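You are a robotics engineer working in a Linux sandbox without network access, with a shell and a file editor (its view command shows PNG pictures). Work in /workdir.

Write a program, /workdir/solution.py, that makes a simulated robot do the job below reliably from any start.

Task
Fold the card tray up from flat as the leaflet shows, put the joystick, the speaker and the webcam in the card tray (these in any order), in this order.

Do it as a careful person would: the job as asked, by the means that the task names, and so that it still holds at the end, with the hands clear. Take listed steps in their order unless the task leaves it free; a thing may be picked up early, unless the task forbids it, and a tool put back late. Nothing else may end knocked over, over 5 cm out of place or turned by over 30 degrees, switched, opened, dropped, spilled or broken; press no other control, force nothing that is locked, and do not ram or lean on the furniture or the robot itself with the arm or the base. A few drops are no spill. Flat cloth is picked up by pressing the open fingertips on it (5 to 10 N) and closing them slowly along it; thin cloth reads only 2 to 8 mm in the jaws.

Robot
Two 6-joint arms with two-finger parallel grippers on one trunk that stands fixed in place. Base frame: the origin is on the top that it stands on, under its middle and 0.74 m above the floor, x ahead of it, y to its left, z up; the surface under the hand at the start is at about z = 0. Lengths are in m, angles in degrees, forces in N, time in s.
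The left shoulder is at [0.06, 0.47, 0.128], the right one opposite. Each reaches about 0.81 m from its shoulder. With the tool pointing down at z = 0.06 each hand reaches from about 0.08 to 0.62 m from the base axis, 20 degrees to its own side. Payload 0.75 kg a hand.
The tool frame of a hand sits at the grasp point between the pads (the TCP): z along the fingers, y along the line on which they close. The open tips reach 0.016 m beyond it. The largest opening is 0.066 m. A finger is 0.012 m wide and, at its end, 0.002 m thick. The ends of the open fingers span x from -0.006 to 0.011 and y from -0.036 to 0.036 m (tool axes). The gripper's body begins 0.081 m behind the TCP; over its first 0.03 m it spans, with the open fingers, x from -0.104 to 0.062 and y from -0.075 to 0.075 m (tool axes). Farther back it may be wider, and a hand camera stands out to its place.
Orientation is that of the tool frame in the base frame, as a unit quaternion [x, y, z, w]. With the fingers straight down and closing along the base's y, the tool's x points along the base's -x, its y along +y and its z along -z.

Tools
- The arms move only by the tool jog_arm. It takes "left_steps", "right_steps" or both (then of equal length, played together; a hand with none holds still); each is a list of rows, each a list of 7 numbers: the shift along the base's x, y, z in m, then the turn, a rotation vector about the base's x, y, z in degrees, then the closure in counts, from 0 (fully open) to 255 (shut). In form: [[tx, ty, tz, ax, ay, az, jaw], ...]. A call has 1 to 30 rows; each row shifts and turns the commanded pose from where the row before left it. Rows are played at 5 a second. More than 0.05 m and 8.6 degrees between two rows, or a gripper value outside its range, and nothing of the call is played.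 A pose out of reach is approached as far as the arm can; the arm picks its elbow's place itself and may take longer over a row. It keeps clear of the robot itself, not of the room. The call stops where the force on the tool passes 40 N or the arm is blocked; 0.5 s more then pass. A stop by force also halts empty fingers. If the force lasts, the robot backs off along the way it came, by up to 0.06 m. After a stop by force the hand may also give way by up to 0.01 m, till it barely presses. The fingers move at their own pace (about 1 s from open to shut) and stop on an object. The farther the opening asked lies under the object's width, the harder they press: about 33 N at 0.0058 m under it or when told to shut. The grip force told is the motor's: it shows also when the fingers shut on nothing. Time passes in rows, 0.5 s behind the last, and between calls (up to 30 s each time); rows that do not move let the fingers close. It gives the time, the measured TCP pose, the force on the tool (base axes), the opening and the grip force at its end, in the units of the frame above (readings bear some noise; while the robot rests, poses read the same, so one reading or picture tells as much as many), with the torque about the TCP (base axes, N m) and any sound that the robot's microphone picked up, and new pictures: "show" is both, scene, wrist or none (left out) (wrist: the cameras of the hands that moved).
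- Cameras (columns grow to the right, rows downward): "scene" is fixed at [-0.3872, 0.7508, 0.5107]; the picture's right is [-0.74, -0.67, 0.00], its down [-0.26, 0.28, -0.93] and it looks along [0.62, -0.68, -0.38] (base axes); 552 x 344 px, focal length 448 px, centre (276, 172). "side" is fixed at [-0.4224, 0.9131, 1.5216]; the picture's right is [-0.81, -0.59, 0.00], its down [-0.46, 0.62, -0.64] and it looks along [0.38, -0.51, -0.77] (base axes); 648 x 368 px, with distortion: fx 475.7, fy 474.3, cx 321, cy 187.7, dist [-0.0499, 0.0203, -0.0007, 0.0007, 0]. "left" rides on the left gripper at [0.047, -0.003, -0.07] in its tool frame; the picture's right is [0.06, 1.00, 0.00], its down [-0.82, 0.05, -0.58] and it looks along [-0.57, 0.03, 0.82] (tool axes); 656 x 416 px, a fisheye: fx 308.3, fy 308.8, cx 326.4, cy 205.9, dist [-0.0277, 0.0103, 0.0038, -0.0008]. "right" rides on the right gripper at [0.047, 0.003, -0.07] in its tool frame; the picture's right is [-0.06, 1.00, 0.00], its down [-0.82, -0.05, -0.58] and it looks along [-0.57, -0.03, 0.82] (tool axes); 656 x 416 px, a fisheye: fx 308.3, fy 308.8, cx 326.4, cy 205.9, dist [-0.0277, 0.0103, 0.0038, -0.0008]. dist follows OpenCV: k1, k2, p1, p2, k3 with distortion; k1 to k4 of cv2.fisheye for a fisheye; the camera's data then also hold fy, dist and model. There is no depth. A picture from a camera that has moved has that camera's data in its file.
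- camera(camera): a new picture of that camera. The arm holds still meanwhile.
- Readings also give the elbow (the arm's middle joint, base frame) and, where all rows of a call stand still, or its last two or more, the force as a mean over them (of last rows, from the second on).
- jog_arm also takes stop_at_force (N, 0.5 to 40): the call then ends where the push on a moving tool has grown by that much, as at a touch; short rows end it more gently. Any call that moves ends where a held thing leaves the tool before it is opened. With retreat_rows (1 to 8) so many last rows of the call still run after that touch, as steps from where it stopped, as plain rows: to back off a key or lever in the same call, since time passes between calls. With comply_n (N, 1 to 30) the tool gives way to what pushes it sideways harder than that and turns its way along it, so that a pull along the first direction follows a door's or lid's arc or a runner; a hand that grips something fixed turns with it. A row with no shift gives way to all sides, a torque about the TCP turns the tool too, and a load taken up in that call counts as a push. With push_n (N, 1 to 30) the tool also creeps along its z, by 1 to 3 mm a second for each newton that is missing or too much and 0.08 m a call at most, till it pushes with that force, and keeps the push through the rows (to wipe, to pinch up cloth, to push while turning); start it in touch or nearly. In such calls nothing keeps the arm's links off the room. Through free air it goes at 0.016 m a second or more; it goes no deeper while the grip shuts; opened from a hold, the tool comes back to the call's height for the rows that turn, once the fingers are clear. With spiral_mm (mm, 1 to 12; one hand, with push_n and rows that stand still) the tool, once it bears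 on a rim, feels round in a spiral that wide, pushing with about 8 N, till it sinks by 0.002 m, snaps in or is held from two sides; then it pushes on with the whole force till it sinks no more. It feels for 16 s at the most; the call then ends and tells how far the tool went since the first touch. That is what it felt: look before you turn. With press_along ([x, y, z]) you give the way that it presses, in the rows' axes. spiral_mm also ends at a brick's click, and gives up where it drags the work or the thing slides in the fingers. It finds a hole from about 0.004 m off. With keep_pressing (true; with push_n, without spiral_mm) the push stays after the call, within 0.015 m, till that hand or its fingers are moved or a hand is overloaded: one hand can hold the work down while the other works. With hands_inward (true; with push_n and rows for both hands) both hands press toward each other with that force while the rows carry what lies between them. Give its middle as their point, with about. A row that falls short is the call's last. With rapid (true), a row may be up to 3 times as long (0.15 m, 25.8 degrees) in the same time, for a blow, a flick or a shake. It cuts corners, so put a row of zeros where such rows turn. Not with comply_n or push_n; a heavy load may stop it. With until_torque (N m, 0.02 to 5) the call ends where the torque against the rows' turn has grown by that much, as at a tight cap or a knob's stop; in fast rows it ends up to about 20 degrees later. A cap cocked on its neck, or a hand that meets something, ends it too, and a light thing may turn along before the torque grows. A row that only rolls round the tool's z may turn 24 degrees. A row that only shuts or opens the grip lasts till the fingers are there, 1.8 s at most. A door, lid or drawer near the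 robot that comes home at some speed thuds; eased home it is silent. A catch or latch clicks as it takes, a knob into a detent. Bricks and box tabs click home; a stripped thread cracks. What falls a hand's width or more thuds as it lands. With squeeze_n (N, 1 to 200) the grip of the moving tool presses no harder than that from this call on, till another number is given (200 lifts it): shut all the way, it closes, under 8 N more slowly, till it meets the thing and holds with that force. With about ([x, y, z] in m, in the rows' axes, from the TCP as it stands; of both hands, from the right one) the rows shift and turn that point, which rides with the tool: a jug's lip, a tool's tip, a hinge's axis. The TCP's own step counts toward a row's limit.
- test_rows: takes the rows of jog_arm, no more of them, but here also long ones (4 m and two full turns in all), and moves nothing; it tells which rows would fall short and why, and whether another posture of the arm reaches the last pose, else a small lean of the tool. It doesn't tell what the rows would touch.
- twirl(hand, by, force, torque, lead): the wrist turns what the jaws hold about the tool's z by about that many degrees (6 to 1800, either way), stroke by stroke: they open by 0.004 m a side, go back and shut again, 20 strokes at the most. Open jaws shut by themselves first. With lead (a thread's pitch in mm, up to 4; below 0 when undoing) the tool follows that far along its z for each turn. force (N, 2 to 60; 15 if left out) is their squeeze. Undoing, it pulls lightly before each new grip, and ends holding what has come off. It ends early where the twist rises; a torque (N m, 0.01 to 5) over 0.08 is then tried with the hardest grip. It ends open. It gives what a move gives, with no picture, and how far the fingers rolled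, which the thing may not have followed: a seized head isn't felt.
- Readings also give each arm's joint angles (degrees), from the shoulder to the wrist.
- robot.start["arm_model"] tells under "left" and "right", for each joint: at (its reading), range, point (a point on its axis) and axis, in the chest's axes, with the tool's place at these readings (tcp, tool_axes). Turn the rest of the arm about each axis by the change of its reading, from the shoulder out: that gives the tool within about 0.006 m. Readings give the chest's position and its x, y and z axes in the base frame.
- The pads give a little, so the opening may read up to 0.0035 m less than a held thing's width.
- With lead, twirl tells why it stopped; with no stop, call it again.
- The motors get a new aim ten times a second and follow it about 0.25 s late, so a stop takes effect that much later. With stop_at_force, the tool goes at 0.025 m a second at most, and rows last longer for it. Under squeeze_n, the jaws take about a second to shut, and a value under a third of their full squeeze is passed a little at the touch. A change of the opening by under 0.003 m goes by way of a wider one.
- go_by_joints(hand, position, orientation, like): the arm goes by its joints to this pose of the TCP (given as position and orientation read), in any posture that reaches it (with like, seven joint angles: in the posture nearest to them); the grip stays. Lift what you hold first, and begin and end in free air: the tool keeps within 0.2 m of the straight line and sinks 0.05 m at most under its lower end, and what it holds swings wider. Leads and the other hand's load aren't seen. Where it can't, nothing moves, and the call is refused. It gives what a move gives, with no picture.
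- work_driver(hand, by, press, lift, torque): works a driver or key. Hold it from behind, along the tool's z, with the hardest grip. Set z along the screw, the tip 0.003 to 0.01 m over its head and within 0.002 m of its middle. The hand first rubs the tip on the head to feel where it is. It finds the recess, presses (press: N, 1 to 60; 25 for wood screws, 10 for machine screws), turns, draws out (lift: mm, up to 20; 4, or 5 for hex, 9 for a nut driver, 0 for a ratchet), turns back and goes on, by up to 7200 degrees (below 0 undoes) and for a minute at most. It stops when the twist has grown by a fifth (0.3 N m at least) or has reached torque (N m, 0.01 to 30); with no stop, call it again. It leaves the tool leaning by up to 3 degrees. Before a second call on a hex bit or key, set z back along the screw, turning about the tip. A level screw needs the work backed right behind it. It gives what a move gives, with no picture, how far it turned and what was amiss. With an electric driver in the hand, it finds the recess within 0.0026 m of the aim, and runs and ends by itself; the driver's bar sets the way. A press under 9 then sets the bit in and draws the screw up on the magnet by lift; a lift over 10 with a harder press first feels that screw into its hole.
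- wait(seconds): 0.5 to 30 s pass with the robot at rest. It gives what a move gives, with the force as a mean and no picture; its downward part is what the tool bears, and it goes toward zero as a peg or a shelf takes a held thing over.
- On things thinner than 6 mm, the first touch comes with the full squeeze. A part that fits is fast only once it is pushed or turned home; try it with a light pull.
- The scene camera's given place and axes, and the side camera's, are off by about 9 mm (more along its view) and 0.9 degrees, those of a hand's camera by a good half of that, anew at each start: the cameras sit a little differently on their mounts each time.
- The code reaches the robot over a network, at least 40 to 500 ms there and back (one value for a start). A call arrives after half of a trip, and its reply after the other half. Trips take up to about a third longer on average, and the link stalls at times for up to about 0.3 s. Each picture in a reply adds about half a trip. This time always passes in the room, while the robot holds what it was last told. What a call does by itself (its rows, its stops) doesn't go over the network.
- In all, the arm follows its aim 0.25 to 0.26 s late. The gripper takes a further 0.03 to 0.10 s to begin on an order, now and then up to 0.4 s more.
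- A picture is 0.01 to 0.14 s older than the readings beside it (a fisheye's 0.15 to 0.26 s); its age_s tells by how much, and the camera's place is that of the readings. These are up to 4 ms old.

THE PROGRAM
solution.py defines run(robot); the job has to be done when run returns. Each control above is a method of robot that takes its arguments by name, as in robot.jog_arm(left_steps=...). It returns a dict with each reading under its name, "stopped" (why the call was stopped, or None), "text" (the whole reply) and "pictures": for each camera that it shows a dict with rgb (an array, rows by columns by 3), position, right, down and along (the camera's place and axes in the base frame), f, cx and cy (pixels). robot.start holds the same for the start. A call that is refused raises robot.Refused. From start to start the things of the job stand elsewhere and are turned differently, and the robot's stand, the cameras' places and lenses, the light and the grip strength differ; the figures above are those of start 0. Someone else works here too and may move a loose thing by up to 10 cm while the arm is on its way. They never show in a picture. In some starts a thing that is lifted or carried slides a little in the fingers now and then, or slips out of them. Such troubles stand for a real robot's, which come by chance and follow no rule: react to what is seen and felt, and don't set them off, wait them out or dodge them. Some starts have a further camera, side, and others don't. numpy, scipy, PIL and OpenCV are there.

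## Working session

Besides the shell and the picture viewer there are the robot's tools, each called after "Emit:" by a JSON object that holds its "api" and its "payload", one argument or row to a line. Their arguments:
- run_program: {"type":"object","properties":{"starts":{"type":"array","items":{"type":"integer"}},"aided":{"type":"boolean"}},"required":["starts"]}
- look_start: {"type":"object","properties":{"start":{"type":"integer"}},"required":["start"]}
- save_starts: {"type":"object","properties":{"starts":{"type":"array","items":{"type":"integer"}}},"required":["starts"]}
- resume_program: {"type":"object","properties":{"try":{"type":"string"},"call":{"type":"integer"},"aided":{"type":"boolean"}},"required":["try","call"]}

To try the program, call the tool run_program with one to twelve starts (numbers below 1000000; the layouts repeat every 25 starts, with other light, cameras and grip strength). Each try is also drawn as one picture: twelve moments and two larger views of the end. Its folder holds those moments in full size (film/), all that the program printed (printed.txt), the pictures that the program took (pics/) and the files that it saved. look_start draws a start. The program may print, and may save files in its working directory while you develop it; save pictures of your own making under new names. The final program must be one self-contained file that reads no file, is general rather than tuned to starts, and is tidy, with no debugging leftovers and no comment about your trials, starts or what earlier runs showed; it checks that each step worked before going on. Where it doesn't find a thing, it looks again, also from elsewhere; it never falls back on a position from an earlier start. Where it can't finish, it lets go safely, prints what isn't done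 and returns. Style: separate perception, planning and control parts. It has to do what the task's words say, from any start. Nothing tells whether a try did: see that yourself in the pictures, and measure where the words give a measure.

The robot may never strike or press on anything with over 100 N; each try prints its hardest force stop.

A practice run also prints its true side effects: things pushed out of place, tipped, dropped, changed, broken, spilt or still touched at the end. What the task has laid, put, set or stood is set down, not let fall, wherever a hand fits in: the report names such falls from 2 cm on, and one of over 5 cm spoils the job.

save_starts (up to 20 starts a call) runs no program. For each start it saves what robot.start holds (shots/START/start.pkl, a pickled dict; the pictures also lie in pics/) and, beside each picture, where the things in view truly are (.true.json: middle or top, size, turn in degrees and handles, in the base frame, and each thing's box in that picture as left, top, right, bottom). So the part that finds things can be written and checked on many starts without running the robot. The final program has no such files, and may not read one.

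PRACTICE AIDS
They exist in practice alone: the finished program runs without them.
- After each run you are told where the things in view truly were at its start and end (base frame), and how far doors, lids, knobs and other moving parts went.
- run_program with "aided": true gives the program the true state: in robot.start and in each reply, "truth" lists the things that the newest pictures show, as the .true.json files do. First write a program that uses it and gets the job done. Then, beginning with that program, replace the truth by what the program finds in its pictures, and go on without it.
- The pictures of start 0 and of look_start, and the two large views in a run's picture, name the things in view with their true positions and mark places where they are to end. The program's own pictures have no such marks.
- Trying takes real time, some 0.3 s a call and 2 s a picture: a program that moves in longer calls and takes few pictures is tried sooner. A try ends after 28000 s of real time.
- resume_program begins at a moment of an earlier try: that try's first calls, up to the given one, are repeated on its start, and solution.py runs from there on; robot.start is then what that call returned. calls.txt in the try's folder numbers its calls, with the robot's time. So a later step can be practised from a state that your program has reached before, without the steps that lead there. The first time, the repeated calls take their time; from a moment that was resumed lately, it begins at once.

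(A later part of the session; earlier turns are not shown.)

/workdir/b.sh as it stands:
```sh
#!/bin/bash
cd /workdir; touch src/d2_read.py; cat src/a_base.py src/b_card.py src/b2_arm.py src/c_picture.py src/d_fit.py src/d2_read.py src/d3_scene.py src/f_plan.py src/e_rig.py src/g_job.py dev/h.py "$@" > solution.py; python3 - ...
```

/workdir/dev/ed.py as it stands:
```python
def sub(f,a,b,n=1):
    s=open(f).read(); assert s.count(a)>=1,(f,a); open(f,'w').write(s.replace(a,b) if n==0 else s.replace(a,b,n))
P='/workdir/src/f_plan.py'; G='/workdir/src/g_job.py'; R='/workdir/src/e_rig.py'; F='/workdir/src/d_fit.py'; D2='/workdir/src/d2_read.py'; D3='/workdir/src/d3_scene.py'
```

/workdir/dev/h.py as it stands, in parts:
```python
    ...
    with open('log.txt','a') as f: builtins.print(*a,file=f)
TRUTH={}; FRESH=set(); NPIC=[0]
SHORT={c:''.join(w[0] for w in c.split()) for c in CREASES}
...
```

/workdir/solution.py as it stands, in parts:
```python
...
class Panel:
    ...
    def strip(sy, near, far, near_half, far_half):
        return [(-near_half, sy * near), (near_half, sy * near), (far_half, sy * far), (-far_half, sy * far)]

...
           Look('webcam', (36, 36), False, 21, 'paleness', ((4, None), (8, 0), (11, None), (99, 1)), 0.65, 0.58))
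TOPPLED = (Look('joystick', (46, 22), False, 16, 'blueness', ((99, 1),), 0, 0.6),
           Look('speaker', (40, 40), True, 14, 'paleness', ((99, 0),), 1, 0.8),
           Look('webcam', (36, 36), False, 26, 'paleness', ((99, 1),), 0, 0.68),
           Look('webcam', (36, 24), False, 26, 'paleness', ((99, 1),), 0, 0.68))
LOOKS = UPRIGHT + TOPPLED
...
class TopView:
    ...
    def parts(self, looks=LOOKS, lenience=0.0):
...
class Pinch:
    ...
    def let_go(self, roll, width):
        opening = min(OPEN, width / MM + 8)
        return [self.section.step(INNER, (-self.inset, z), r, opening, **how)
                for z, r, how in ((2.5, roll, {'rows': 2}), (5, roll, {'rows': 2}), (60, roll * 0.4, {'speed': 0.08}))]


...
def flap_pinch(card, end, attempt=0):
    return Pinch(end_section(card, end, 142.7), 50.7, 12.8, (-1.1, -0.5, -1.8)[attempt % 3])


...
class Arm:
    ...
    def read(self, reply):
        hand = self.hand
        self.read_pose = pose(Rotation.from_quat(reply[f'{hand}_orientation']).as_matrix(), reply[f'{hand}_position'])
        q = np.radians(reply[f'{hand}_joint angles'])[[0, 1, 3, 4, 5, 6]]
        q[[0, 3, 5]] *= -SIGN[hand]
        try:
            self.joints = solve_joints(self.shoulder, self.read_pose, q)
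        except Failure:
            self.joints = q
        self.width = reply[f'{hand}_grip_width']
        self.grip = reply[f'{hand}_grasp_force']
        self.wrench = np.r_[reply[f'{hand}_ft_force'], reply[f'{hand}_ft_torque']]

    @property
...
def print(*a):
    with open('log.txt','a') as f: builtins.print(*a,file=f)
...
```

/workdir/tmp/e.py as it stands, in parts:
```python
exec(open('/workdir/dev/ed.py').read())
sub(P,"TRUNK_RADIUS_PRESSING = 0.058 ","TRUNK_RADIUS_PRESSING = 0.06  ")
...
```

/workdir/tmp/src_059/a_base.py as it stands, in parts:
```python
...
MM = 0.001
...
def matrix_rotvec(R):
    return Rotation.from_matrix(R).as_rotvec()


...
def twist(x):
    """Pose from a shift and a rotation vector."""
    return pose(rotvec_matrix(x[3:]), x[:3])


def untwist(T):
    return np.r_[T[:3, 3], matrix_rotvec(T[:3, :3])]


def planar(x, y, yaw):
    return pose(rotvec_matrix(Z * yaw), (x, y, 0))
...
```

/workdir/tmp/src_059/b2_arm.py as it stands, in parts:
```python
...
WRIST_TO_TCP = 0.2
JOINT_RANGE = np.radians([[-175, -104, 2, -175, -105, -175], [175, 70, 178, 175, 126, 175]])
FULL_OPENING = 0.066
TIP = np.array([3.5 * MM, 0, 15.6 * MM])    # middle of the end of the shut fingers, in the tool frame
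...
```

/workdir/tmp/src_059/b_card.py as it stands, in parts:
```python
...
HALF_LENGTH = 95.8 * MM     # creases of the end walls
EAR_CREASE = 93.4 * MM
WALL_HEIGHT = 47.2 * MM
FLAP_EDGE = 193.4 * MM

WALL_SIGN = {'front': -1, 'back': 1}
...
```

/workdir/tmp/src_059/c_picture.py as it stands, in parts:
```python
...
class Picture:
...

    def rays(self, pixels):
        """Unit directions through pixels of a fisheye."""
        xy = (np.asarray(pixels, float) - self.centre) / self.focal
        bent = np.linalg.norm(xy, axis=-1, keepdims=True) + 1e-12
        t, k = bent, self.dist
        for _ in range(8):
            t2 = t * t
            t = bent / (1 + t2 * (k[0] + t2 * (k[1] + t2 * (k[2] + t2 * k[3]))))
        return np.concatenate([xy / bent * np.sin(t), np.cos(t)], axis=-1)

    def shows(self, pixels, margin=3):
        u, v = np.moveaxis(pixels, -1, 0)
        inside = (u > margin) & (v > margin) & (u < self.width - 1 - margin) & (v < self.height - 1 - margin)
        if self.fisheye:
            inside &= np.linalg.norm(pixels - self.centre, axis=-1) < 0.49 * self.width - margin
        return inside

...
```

```bash
cd /workdir && cat src/d_fit.py src/d2_read.py src/d3_scene.py
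```

```text
# ---------------------------------------------------------------------------
# Perception: the card
# ---------------------------------------------------------------------------

@dataclass
class Card:
    """Where the card lies and how far its creases are bent (degrees)."""
    place: np.ndarray
    angles: np.ndarray = field(default_factory=lambda: np.zeros(len(CREASES)))

    @property
    def frame(self):
        return planar(*self.place)

    def angle(self, crease):
        return self.angles[CREASE[crease]]

    def bent(self, angles):
        card = Card(self.place.copy(), self.angles.copy())
        for crease, angle in angles.items():
            card.angles[CREASE[crease]] = angle
        return card


def card_points(card):
    """The corners of all the card's panels in the base frame."""
    poses = panel_poses(card.angles)
    return np.vstack([apply(card.frame @ poses[panel.name], panel.corners) for panel in PANELS])


@dataclass
class View:
    """A picture with the pose of its camera and the joint readings of the arm that carries it."""
    picture: Picture
    camera: np.ndarray
    hand: str
    joints: np.ndarray
    opening: float


@dataclass
class Edges:
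    """Points on the card's outline as one camera should see them."""
    panels: np.ndarray
    points: np.ndarray
    outward: np.ndarray
    pixels: np.ndarray
    normals: np.ndarray

    def __getitem__(self, which):
        return Edges(*(values[which] for values in vars(self).values()))

    def __len__(self):
        return len(self.panels)


def image_normals(picture, points, along, outward):
    """Pixels of points on an edge (camera frame) and the edge's outward normals in the picture."""
    pixels = picture.project(points)
    tangents = picture.project(points + along * 1e-4) - pixels
    normals = np.c_[tangents[:, 1], -tangents[:, 0]] / (np.linalg.norm(tangents, axis=1, keepdims=True) + 1e-12)
    away = picture.project(points + outward * 1e-4) - pixels
    return pixels, normals * np.sign((normals * away).sum(axis=1))[:, None]


def outline(picture, camera, card):
    """The edges of the card that stand against something other than card, and the pixels that it covers."""
    to_camera, frame, poses = inverse(camera), card.frame, panel_poses(card.angles)
    covered = np.zeros((picture.height, picture.width), np.float32)
    parts = []
    for index, panel in enumerate(PANELS):
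        T = frame @ poses[panel.name]
        face = Z * THICKNESS / 2 * np.sign((camera[:3, 3] - T[:3, 3]) @ T[:3, 2] - THICKNESS / 2)
        cv2.fillPoly(covered, [np.int32(picture.project(apply(to_camera @ T, panel.rim + face)) * 8)], 1, shift=3)
        parts.append((np.full(len(panel.marks), index), apply(T, panel.marks + face), panel.normals @ T[:3, :3].T,
                      panel.tangents @ T[:3, :3].T))
    panels, points, outward, along = map(np.concatenate, zip(*parts))
    edges = Edges(panels, points, outward, *image_normals(picture, apply(to_camera, points), along @ camera[:3, :3],
                                                          outward @ camera[:3, :3]))
    clear = picture.shows(edges.pixels)
    for gap in (2.5, 6):
        clear &= picture.sample(covered, edges.pixels + edges.normals * gap) < 0.3
    return edges[clear], covered


def profiles(edges_pixels, normals, reach):
    steps = np.arange(-reach - 3, reach + 3.01, 0.5)
    return steps, edges_pixels[:, None] + normals[:, None] * steps[None, :, None]


def nearest_step(steps, values, candidates):
    """Per profile: whether it has a candidate, and the exact place of the falling step nearest to its middle."""
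    inner = np.arange(6, len(steps) - 7)
    rows = np.arange(len(values))
    best = np.where(candidates, np.abs(steps[inner]), np.inf).argmin(axis=1)
    found, at = candidates[rows, best], inner[best]
    window = values[rows[:, None], at[:, None] + np.arange(-5, 7)]
    share = np.clip((window - window[:, -1:]) / (window[:, :1] - window[:, -1:] + 1e-6), 0, 1)
    return found, steps[at - 5] - 0.25 + 0.5 * share.sum(axis=1)


def card_ends(inside, outside):
    """Whether two values of yellowness are those of card and of what lies beside it, in its glow or not."""
    return (inside > YELLOW + 0.05) & (outside < np.clip(inside - 0.17, YELLOW - 0.05, YELLOW + 0.12))


def find_outline(picture, edges, reach):
    """How far along its normal each edge point lies from where yellow ends in the picture."""
    steps, lines = profiles(edges.pixels, edges.normals, reach)
    yellow, light = picture.sample(picture.yellowness, lines), picture.sample(picture.brightness, lines)
    shown = picture.shows(lines, 1)
    i = np.arange(6, len(steps) - 7)
    level = np.maximum(YELLOW, (yellow[:, i - 5] + yellow[:, i + 6]) / 2)
    ends = ((yellow[:, i] >= level) & (yellow[:, i + 1] < level) & card_ends(yellow[:, i - 5], yellow[:, i + 6])
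            & (light[:, i + 6] > 0.65 * light[:, i - 5]) & (light[:, i - 5] > 45)
            & shown[:, i - 5] & shown[:, i + 6])
    return nearest_step(steps, yellow, ends)


def search_card(view, card, span, turns):
    """The place within span of the present one where the card's outline best fits the yellow in a view."""
    picture = view.picture
    evidence = cv2.GaussianBlur(picture.card_evidence, (0, 0), 3)
    whole = copy.copy(picture)
    whole.shows = lambda pixels: np.ones(len(pixels), bool)
    edges = outline(whole, view.camera, card)[0][::3]
    probes = apply(inverse(card.frame), np.vstack([edges.points - edges.outward * 12 * MM,
                                                   edges.points + edges.outward * 12 * MM]))
    weights = np.repeat([1.0, -1.0], len(edges))
    ticks = np.arange(-span, span + 1e-6, 8 * MM)
    shifts = np.array([(x, y, 0) for x in ticks for y in ticks])
    best = (-np.inf, card.place)
    for yaw in card.place[2] + np.radians(np.arange(-turns, turns + 1, 5)):
        points = apply(planar(*card.place[:2], yaw), probes) + shifts[:, None]
        pixels = picture.project(apply(inverse(view.camera), points))
        scores = (picture.sample(evidence, pixels) * picture.shows(pixels)) @ weights
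        k = scores.argmax()
        if scores[k] > best[0]:
            best = (scores[k], np.r_[card.place[:2] + shifts[k, :2], yaw])
    return Card(best[1], card.angles.copy())


@dataclass
class Fit:
    card: Card
    cameras: list
    matches: list

    @property
    def matched(self):
        return sum(len(edges) for edges in self.matches)


def edge_jacobian(picture, camera, card, edges):
    """How edge points move along their normals with the card's place and angles, and with the camera's pose."""
    local = apply(inverse(camera), edges.points)
    slope = np.stack([((picture.project(local + axis * 1e-5) - edges.pixels) * edges.normals).sum(axis=1) / 1e-5
                      for axis in (X, Y, Z)], axis=1)
    pull = slope @ camera[:3, :3].T
    by_card = np.zeros((len(edges), 3 + len(CREASES)))
    by_card[:, :2] = pull[:, :2]
    by_card[:, 2] = np.cross(edges.points - card.frame[:3, 3], pull)[:, 2]
    poses = panel_poses(card.angles)
    for panel in PANELS[1:]:
        T = card.frame @ poses[panel.name]
        moment = np.cross(edges.points - apply(T, panel.point), pull) @ (T[:3, :3] @ panel.axis)
        by_card[:, 3 + CREASE[panel.name]] = np.radians(moment) * np.isin(edges.panels, CARRIED[panel.name])
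    return by_card, -np.hstack([slope, np.cross(local, slope)])


def fit_card(views, prior, card_spread, camera_spread, reaches=(16, 10, 6, 4, 3)):
    """Fits the card's place and angles, and a small correction of each camera, to the edges in some views."""
    size = len(card_spread)
    stiffness = np.diag(np.concatenate([card_spread] + [camera_spread] * len(views)) ** -2.0)
    x = np.zeros(len(stiffness))
    for reach in reaches:
        card = Card(prior.place + x[:3], prior.angles + x[3:size])
        rows, gaps, matches = [], [], []
        for k, view in enumerate(views):
            own = slice(size + 6 * k, size + 6 * k + 6)
            camera = view.camera @ twist(x[own])
            edges, _ = outline(view.picture, camera, card)
            found, gap = find_outline(view.picture, edges, reach)
            edges, gap = edges[found], gap[found]
            J = np.zeros((len(edges), len(x)))
            J[:, :size], J[:, own] = edge_jacobian(view.picture, camera, card, edges)
            edges.pixels = edges.pixels + edges.normals * gap[:, None]
            edges.points = apply(inverse(card.frame), edges.points)
            rows.append(J), gaps.append(gap), matches.append(edges)
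        J, gap = np.vstack(rows), np.concatenate(gaps)
        step = np.zeros(len(x))
        for scale in np.geomspace(reach, max(0.6, reach / 6), 6):
            weights = 1 / (1 + ((gap - J @ step) / scale) ** 2) / max(1.0, reach / 6) ** 2
            information = J.T @ (J * weights[:, None]) + stiffness
            step = np.linalg.solve(information, J.T @ (weights * gap) - stiffness @ x)
        x = x + step
    good = np.split(np.abs(gap - J @ step) < 1.2, np.cumsum([len(edges) for edges in matches])[:-1])
    return Fit(Card(prior.place + x[:3], prior.angles + x[3:size]),
               [view.camera @ twist(d) for view, d in zip(views, x[size:].reshape(-1, 6))],
               [edges[keep] for edges, keep in zip(matches, good)])


# ---------------------------------------------------------------------------
# Perception: where the fingers and the hand cameras truly are
# ---------------------------------------------------------------------------

MOUNT_SPREAD = np.array([4 * MM] * 3 + [np.radians(0.6)] * 3)
OFFSET_SPREAD = np.radians([1, 0.7, 0.7, 2.5, 2, 2.5])


def finger_outline(opening):
    """Points on the edges of the fingers' inner faces, with the edges' directions and normals (tool frame)."""
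    stretches = [((-0.5, 15.6), (7.3, 15.6), 8), ((-7.8, -25), (-2.0, 13), 10), ((9.1, 14), (10.6, 10.5), 3)]
    points, along = [], []
    for side in (-1, 1):
        for a, b, count in stretches:
            a, b = (np.array([x * MM, side * opening / 2, z * MM]) for x, z in (a, b))
            points += list(np.linspace(a, b, count))
            along += [unit(b - a)] * count
    return np.array(points), np.array(along), np.cross(along, Y)


def find_fingers(views, mount):
    """Where the edges of the open fingers lie in the pictures of a hand's camera."""
    picture = views[0].picture
    light = np.max([view.picture.brightness / np.percentile(view.picture.brightness, 75) for view in views], axis=0)
    points, along, outward = finger_outline(views[0].opening)
    x = np.zeros(6)
    for reach in (40, 25, 12, 6, 3):
        M = inverse(mount @ twist(x))
        pixels, normals = image_normals(picture, apply(M, points), along @ M[:3, :3].T, outward @ M[:3, :3].T)
        steps, lines = profiles(pixels, normals, reach)
        dark = -picture.sample(np.float32(light), lines)
        i = np.arange(6, len(steps) - 7)
        found, gap = nearest_step(steps, dark, (dark[:, i] >= -0.6) & (dark[:, i + 1] < -0.6))
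        seen = points[found], (pixels + normals * gap[:, None])[found], normals[found]

        def misfit(d):
            return np.r_[edge_gaps(picture, mount @ twist(d), *seen), d / MOUNT_SPREAD]

        x = least_squares(misfit, x, loss='soft_l1', f_scale=max(1, reach / 6), x_scale=MOUNT_SPREAD).x
    return seen, mount @ twist(x)


def edge_gaps(picture, camera, points, pixels, normals):
    return ((picture.project(apply(inverse(camera), points)) - pixels) * normals).sum(axis=1)


def calibrate(arms, sightings, place):
    """Joint offsets and camera mounts from views of the flat card, and the card's place."""
    fingers = {hand: find_fingers([view for view, _ in sightings if view.hand == hand], arm.told_mount)
               for hand, arm in arms.items()}
    spread = np.r_[OFFSET_SPREAD, MOUNT_SPREAD]
    spread = np.r_[spread, spread, 0.05, 0.05, 0.2]

    def unpack(x):
        own = {hand: x[12 * k:12 * k + 12] for k, hand in enumerate(HANDS)}
        return {hand: (v[:6], arms[hand].told_mount @ twist(v[6:])) for hand, v in own.items()}, place + x[24:]

    def misfit(x):
        models, card_place = unpack(x)
        gaps = [x / spread]
        for view, edges in sightings:
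            offsets, mount = models[view.hand]
            camera = forward(arms[view.hand].shoulder, view.joints + offsets)[0] @ mount
            gaps.append(edge_gaps(view.picture, inverse(planar(*card_place)) @ camera,
                                  edges.points, edges.pixels, edges.normals) / 2)
        for hand, (seen, _) in fingers.items():
            picture = next(view.picture for view, _ in sightings if view.hand == hand)
            gaps.append(edge_gaps(picture, models[hand][1], *seen) / 0.5)
        return np.concatenate(gaps)

    result = least_squares(misfit, np.zeros(27), x_scale=spread, method='lm')
    result = least_squares(misfit, result.x, x_scale=spread, loss='soft_l1', max_nfev=8)
    return (*unpack(result.x), np.median(np.abs(result.fun[27:])) * 2)



# ---------------------------------------------------------------------------
# Perception: how far the card is folded
# ---------------------------------------------------------------------------

CAMERA_SPREAD = np.array([1.5 * MM] * 3 + [0.006] * 3)
FREE_CREASES = [CREASE[name] for name in ('front', 'back', 'left inner', 'right inner')]
CLOSED_FLAP = (89, 89, 90)
WALL_GUESSES = ((4, 0), (17, 0), (45, 0), (85, -10), (80, 84))      # a long wall and its ears
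FLAP_GUESSES = ((0, 0, 8), (20, 1, 18), (43, 2, 20), (36, 44, 12), (48, 20, 20), (52, 47, 35), (55, 55, 65), CLOSED_FLAP)


class Reading:
    """A guess of the card fitted to some views, and how well the pictures bear it out."""

    def __init__(self, views, guess, reaches=(30, 16, 8, 4, 3), leeway=5):
        spread = np.interp(np.abs(guess.angles), (2, 10), (1, leeway))
        spread[FREE_CREASES] = leeway
        fit = fit_card(views, guess, np.r_[0.02, 0.02, 0.1, spread], CAMERA_SPREAD, reaches)
        self.views, self.card, self.cameras = views, fit.card, fit.cameras
        self.confirmed = self.refuted = self.cover = 0
        self.strain = np.sum(((fit.card.angles - guess.angles) / spread) ** 2)
        for view, camera in zip(views, fit.cameras):
            edges, covered = outline(view.picture, camera, fit.card)
            probes = edges.pixels[:, None] + edges.normals[:, None] * np.array([-4.5, -2.2, 2.2, 4.5])[:, None]
            seen, yellow, expected = (Picture.sample(image, probes)
                                      for image in (view.picture.card_evidence, view.picture.yellowness, covered))
            lacking = (seen[:, :2].max(axis=1) < -0.7) & (expected[:, 0] > 0.9)
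            going_on = (seen[:, 2:].min(axis=1) > 0) & (yellow[:, 2:].min(axis=1) > yellow[:, :2].max(axis=1) - 0.1)
            ending = (seen[:, 1] > 0) & (seen[:, 2] < 0) | card_ends(yellow[:, 1], yellow[:, 2])
            self.confirmed += np.count_nonzero(ending)
            self.refuted += np.count_nonzero(lacking | going_on)
            self.cover += (covered * view.picture.card_evidence).sum()

    @property
    def score(self):
        return self.cover / 20 + 0.2 * self.confirmed - 2 * self.refuted - 2 * self.strain

    def fits(self, share):
        return self.confirmed > 25 * len(self.views) and self.refuted < share * self.confirmed


def best_of(readings):
    return max(readings, key=lambda reading: reading.score)


def flap_angles(end, angles):
    return dict(zip((f'{end} outer', f'{end} top', f'{end} inner'), angles))


def ear_angle(view, camera, card, ear):
    """The angle at which an ear's cut edge lies along a sharp line in the picture, and its face on card."""
    picture, panel = view.picture, PANELS[CARRIED[ear][0]]
    wall = inverse(camera) @ card.frame @ panel_poses(card.angles)[panel.parent]
    cut = panel.normals @ np.sign(panel.corners[0]) > 0.5
    face = (panel.marks + panel.corners.mean(axis=0)) / 2
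    shade, hidden = np.log(picture.rgb[..., 1] + 10), np.float32(picture.hidden)
    angles, scores = np.arange(-50, 125, 1.5), []
    for angle in angles:
        T = wall @ hinge(panel.point, panel.axis, angle)
        pixels, normals = image_normals(picture, apply(T, panel.marks[cut]), panel.tangents[cut] @ T[:3, :3].T,
                                        panel.normals[cut] @ T[:3, :3].T)
        across = picture.sample(shade, pixels[:, None] + normals[:, None] * np.arange(-2, 2.1)[:, None])
        sharpness = np.minimum(np.abs(np.diff(across, axis=1)).sum(axis=1), 0.7)
        off_card = np.minimum(0, picture.sample(picture.card_evidence, picture.project(apply(T, face))))
        scores.append(np.where(picture.sample(hidden, pixels) > 0, 0.25, sharpness).mean() + off_card.mean())
    return angles[np.argmax(np.convolve(scores, (1, 2, 1), 'same'))]


def with_ears(reading):
    """A reading with the ears measured by the camera on their side, and what a flap hides inferred from it."""
    card = reading.card
    for view, camera in zip(reading.views, reading.cameras):
        outer = card.angle(f'{view.hand} outer')
        if outer > 76:
            card = card.bent(flap_angles(view.hand, (outer, *CLOSED_FLAP[1:])))
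        for wall in WALL_SIGN:
            ear = f'{view.hand} {wall}'
            if outer > 25 and card.angle(ear) > 30:
                card = card.bent({ear: np.interp(outer, (45, 89), (84, 90))})
            elif card.angle(wall) > 55:
                card = card.bent({ear: ear_angle(view, camera, card, ear)})
    return Reading(reading.views, card, (6, 3), 2)


def guesses_for(part):
    """The ways in which a long wall, or the flap at an end, may be bent."""
    if part in WALL_SIGN:
        return [{part: angle, f'left {part}': ears, f'right {part}': ears} for angle, ears in WALL_GUESSES]
    return [flap_angles(part, angles) for angles in FLAP_GUESSES]


def read_card(views, card, part=None):
    """The card as both hands see it, after a move on one part of it. If that fails, it is sought anew."""
    guesses = [card] + [card.bent(angles) for angles in guesses_for(part)] if part else [card]
    best = with_ears(best_of(Reading(views, guess) for guess in guesses))
    if not best.fits(0.04):
        found = [search_card(view, guess, 0.13, 35) for view in views for guess in (card, best.card)]
        best = best_of([best] + [Reading(views, guess) for guess in found])
        for part in (*WALL_SIGN, *HANDS):
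            best = best_of([best] + [Reading(views, best.card.bent(angles)) for angles in guesses_for(part)])
        best = with_ears(best)
    if not best.fits(0.2):
        raise Failure('the card is not in sight')
    return best.card


def refit_card(view, card):
    """The card as one hand sees it from near by."""
    reading = Reading([view], card, (22, 12, 6, 4, 3), 2)
    if not reading.fits(0.25) or np.linalg.norm(reading.card.place[:2] - card.place[:2]) > 20 * MM:
        raise Failure('the card is not where it was')
    return reading.card


# ---------------------------------------------------------------------------
# Perception: the parts and the leaflet
# ---------------------------------------------------------------------------

PART_NAMES = ('joystick', 'speaker', 'webcam')
PART_TOP = 21 * MM
FINGER_DISTANCE = 96 * MM   # from a hand's camera to its fingertips


@dataclass
class Look:
    """How a part looks from above: its outline (mm), and the shades of rings around its middle and of its ground."""
    name: str
    size: tuple
    round: bool
    level: float        # the height of what is seen of it
    channel: str
    rings: tuple        # outer radius and shade; None where the shade varies
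    ground: float
    likeness: float     # the least that counts as a find

    def patterns(self, pitch):
        """For each turn of the part: its shades on a grid, and where they count."""
        ticks = np.arange(-(32 // pitch), 32 // pitch + 1) * pitch
        for yaw in np.radians(np.arange(0, 1 if self.round else 90 * len(set(self.size)), 7.5)):
            x, y = np.einsum('ij,jkl->ikl', rotvec_matrix(-Z * yaw)[:2, :2], np.meshgrid(ticks, ticks, indexing='ij'))
            radius = np.hypot(x, y)
            beyond = np.maximum(np.abs(x) - self.size[0] / 2, np.abs(y) - self.size[1] / 2)
            beyond = radius - self.size[0] / 2 if self.round else beyond
            shades = np.select([beyond > 0] + [radius < r for r, _ in self.rings],
                               np.array([self.ground] + [shade for _, shade in self.rings], float))
            yield yaw, np.nan_to_num(shades), np.float32((beyond < 6) & ~np.isnan(shades))


UPRIGHT = (Look('joystick', (46, 32), False, 12, 'blueness', ((12, None), (99, 1)), 0, 0.58),
           Look('speaker', (40, 40), True, 23, 'paleness', ((15, 0), (16.4, None), (18, 1), (19.4, None), (99, 0.1)), None, 0.64),
           Look('webcam', (36, 36), False, 21, 'paleness', ((4, None), (8, 0), (11, None), (99, 1)), 0.65, 0.58))
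TOPPLED = (Look('joystick', (46, 22), False, 16, 'blueness', ((99, 1),), 0, 0.6),
           Look('speaker', (40, 40), True, 14, 'paleness', ((99, 0),), 1, 0.8),
           Look('webcam', (36, 36), False, 26, 'paleness', ((99, 1),), 0, 0.68),
           Look('webcam', (36, 24), False, 26, 'paleness', ((99, 1),), 0, 0.68))
LOOKS = UPRIGHT + TOPPLED


@dataclass
class Part:
    look: Look
    centre: np.ndarray
    yaw: float
    likeness: float

    def spans(self):
        """The directions in which it can be gripped, with its widths along them."""
        count = 12 if self.look.round else 2
        return [((self.yaw + np.pi * k / count) % np.pi, self.look.size[k % 2] * MM) for k in range(count)]


class TopView:
    """What a camera sees below itself, laid out on a level plane as if from straight above."""

    def __init__(self, view, height=PART_TOP):
        picture, eye = view.picture, view.camera[:3, 3]
        self.eye = eye
        self.pitch = max(1.0, (eye[2] - height) / 0.22)
        span = max(0.125, 0.85 * (eye[2] - height))
        ticks = np.arange(-span, span, self.pitch * MM)
        x, y = np.meshgrid(eye[0] + ticks, eye[1] + ticks, indexing='ij')
        self.points = np.dstack([x, y, np.full(x.shape, height)])
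        local = apply(inverse(view.camera), self.points)
        pixels = picture.project(local)
        _, labels, stats, _ = cv2.connectedComponentsWithStats(np.uint8(picture.hidden))
        robot = picture.hidden & (stats[labels, cv2.CC_STAT_AREA] > 0.04 * picture.hidden.size)
        between_fingers = np.abs(local[..., 0]) / np.linalg.norm(local[..., 1:], axis=-1) < view.opening / 2 / FINGER_DISTANCE
        self.seen = picture.shows(pixels) & (between_fingers | (picture.sample(np.float32(robot), pixels) < 0.5))
        red, green, blue = np.moveaxis(picture.sample(picture.rgb, pixels) + 10, -1, 0)
        self.blueness = np.clip(4 * (blue - np.maximum(red, green)) / blue - 0.8, 0, 1)
        self.paleness = np.log(np.maximum(np.minimum(red, blue), 0.7 * green)) - 0.5 * self.blueness
        self.yellow = picture.sample(picture.yellowness, pixels) > YELLOW

    def find(self, look):
        """The place that is most like a look."""
        image, best = getattr(self, look.channel), Part(look, None, 0, -1)
        in_full = cv2.distanceTransform(np.uint8(np.pad(self.seen, 1)), cv2.DIST_L2, 3)[1:-1, 1:-1] * self.pitch > 19
        for yaw, shades, mask in look.patterns(self.pitch):
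            weights = mask / mask.sum()
            pattern = (shades - (shades * weights).sum()) * weights
            mean, square, hit = (cv2.filter2D(np.float32(values), -1, np.float32(kernel))
                                 for values, kernel in ((image, weights), (image ** 2, weights), (image, pattern)))
            likeness = in_full * hit / np.sqrt((pattern * shades).sum() * (np.abs(square - mean ** 2) + 0.1 ** 2))
            at = np.unravel_index(likeness.argmax(), likeness.shape)
            if likeness[at] > best.likeness:
                ray = self.points[at] - self.eye
                best = Part(look, (self.eye + ray * (look.level * MM - self.eye[2]) / ray[2])[:2], yaw, likeness[at])
        return best

    def litter(self, card):
        """The points of the tray's floor on which something lies, in the card's frame."""
        bare = cv2.morphologyEx(np.uint8(self.yellow | ~self.seen), cv2.MORPH_CLOSE, np.ones((5, 5)))
        points = apply(inverse(card.frame), self.points[bare == 0])[:, :2]
        return points[(np.abs(points) < (56 * MM, 84 * MM)).all(axis=1)]

    def parts(self, looks=LOOKS, lenience=0.0):
        """The parts in view by name, each where it is best borne out, and no two in one place."""
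        parts = {}
        for part in sorted(map(self.find, looks), key=lambda part: part.look.likeness - part.likeness):
            alone = all(np.linalg.norm(part.centre - other.centre) > 22 * MM for other in parts.values())
            if alone and part.likeness > part.look.likeness - lenience:
                parts.setdefault(part.look.name, part)
        return parts


def find_leaflet(views, card):
    """The frame at the right end of the line behind the card where the table ends in the leaflet's white foot."""
    probes = np.array([[(x, y, z) for y in range(-390, 261, 15)] for x, z in ((-5, 0), (0, 0), (7, 4), (10, 8))]) * MM
    places = np.array([(x, card.place[1], yaw) for x in card.place[0] + np.arange(0.1, 0.3, 0.002)
                       for yaw in np.radians(np.arange(-24, 25, 1.5))])
    points = np.array([apply(planar(*place), probes) for place in places]).reshape(len(places), -1, 3)
    votes = 0
    for view in views:
        picture = view.picture
        pixels = picture.project(apply(inverse(view.camera), points))
        lit = picture.shows(pixels) & (picture.sample(picture.brightness, pixels) > 90)
        yellowness = np.where(lit, picture.sample(picture.yellowness, pixels), 1).reshape(len(places), 4, -1)
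        table, foot = yellowness[:, :2], yellowness[:, 2:]
        votes += (table.max(axis=1) < YELLOW) & (foot.max(axis=1) < np.minimum(0.13, table.min(axis=1) - 0.08))
    totals = votes.sum(axis=1)
    if totals.max() < 20:
        raise Failure('the leaflet is not in sight')
    best = totals >= 0.95 * totals.max()
    along = np.convolve(votes[best].sum(axis=0), np.ones(3), 'same')
    end = np.flatnonzero(np.r_[True, along[1:along.argmax()] == 0])[-1]
    return planar(*places[best].mean(axis=0)) @ pose(p=Y * probes[0, end, 1])
```

```bash
cd /workdir && python3 - <<'E'
exec(open('dev/ed.py').read())
sub(P,"((2.5, roll, {'rows': 2}), (5, roll","((2.5, roll, {'rows': 4}), (5, roll")
sub(P,"(-1.1, -0.5, -1.8)[attempt % 3]","(-1.2, -1.8, -0.6, -2.3)[attempt % 4]")
E
cat > f.sh <<'E'
#!/bin/bash
cd /workdir
python3 - <<'P'
names='a_base b_card b2_arm c_picture d_fit d2_read d3_scene f_plan e_rig g_job'.split()
open('solution.py','w').write('\n\n\n'.join(open(f'src/{n}.py').read().strip('\n') for n in names)+'\n')
P
python3 -m py_compile solution.py; wc -l solution.py; md5sum solution.py; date
E
chmod +x f.sh; ./f.sh; python3 -m pyflakes solution.py 2>&1 | head; python3 - <<'E'
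import re,ast,collections
s=open('/workdir/solution.py').read()
c=collections.Counter(re.findall(r'[A-Za-z_]\w*',s))
t=ast.parse(s)
names=set()
for n in ast.walk(t):
    if isinstance(n,(ast.FunctionDef,ast.ClassDef)): names.add(n.name)
    if isinstance(n,ast.Name) and isinstance(n.ctx,ast.Store): names.add(n.id)
    if isinstance(n,ast.Attribute) and isinstance(n.ctx,ast.Store): names.add(n.attr)
    if isinstance(n,ast.arg): names.add(n.arg)
print([n for n in names if c[n]<2])
loads={n.attr for n in ast.walk(t) if isinstance(n,ast.Attribute) and isinstance(n.ctx,ast.Load)}
print('attrs never read',{n.attr for n in ast.walk(t) if isinstance(n,ast.Attribute) and isinstance(n.ctx,ast.Store)}-loads)
print(max(map(len,s.splitlines())), [w for w in ('open(','truth','pickle','os.') if w in s])
E
```

```text
2070 solution.py
615ab478aad165392d3cc6ebd7f893d2  solution.py
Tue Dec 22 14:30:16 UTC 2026
python3.13: No module named pyflakes
['__getitem__', '__len__', 'rays', 'FLAP_EDGE', 'EAR_CREASE', 'untwist', 'run', 'WALL_HEIGHT', 'JOINT_RANGE']
attrs never read {'grip', 'paleness', 'wrench'}
130 []
```

```bash
cd /workdir && python3 - <<'E'
exec(open('dev/ed.py').read())
import re
A='/workdir/src/a_base.py'; B='/workdir/src/b_card.py'; B2='/workdir/src/b2_arm.py'; C='/workdir/src/c_picture.py'
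sub(A,'''def untwist(T):
    return np.r_[T[:3, 3], matrix_rotvec(T[:3, :3])]


''','')
sub(B,'''EAR_CREASE = 93.4 * MM
WALL_HEIGHT = 47.2 * MM
FLAP_EDGE = 193.4 * MM
''','')
sub(B2,'''JOINT_RANGE = np.radians([[-175, -104, 2, -175, -105, -175], [175, 70, 178, 175, 126, 175]])
''','')
s=open(C).read(); i=s.index('    def rays('); j=s.index('    def shows('); open(C,'w').write(s[:i]+s[j:])
sub(R,'''        self.grip = reply[f'{hand}_grasp_force']
        self.wrench = np.r_[reply[f'{hand}_ft_force'], reply[f'{hand}_ft_torque']]
''','')
sub(F,"    return seen, mount @ twist(x)\n","    return seen\n")
sub(F,"for hand, (seen, _) in fingers.items():","for hand, seen in fingers.items():")
sub(D3,"def parts(self, looks=LOOKS, lenience=0.0):","def parts(self, lenience=0.0):")
sub(D3,"map(self.find, looks)","map(self.find, UPRIGHT + TOPPLED)")
sub(D3,"LOOKS = UPRIGHT + TOPPLED\n","")
sub('dev/h.py',"TRUTH={};","""_rd=Arm.read
def rd(s,r): _rd(s,r); h=s.hand; s.grip=r[h+'_grasp_force']; s.wrench=np.r_[r[h+'_ft_force'],r[h+'_ft_torque']]
Arm.read=rd
TRUTH={};""")
E
./f.sh; grep -n 'LOOKS\|\.parts(' solution.py; awk 'length>122{print FILENAME":"FNR": "length}' solution.py; python3 -c "
import ast,builtins
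s=open('solution.py').read(); t=ast.parse(s)
defs=set(dir(builtins))
for n in ast.walk(t):
    if isinstance(n,(ast.FunctionDef,ast.ClassDef)): defs.add(n.name)
    if isinstance(n,ast.Name) and isinstance(n.ctx,ast.Store): defs.add(n.id)
    if isinstance(n,ast.arg): defs.add(n.arg)
    if isinstance(n,ast.alias): defs.add(n.asname or n.name)
    if isinstance(n,ast.ExceptHandler) and n.name: defs.add(n.name)
print({n.id for n in ast.walk(t) if isinstance(n,ast.Name)}-defs)
import solution"; rm -rf tmp/src_060; cp -r src tmp/src_060
```

```text
2049 solution.py
59f6f50ca536da1314d7a9bd6d871876  solution.py
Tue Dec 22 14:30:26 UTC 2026
1934:        seen = list(top.parts().values())
1943:                seen = seen + list(TopView(self.look_from(T)).parts().values())
1976:            seen = TopView(view).parts(lenience=0.06 * min(self.tries[part.look.name], 3)).get(part.look.name)
solution.py:250: 127
solution.py:723: 130
solution.py:759: 126
solution.py:1309: 125
solution.py:1720: 123
solution.py:1806: 124
solution.py:1935: 127
solution.py:1953: 123
solution.py:1975: 125
solution.py:2032: 123
set()
```

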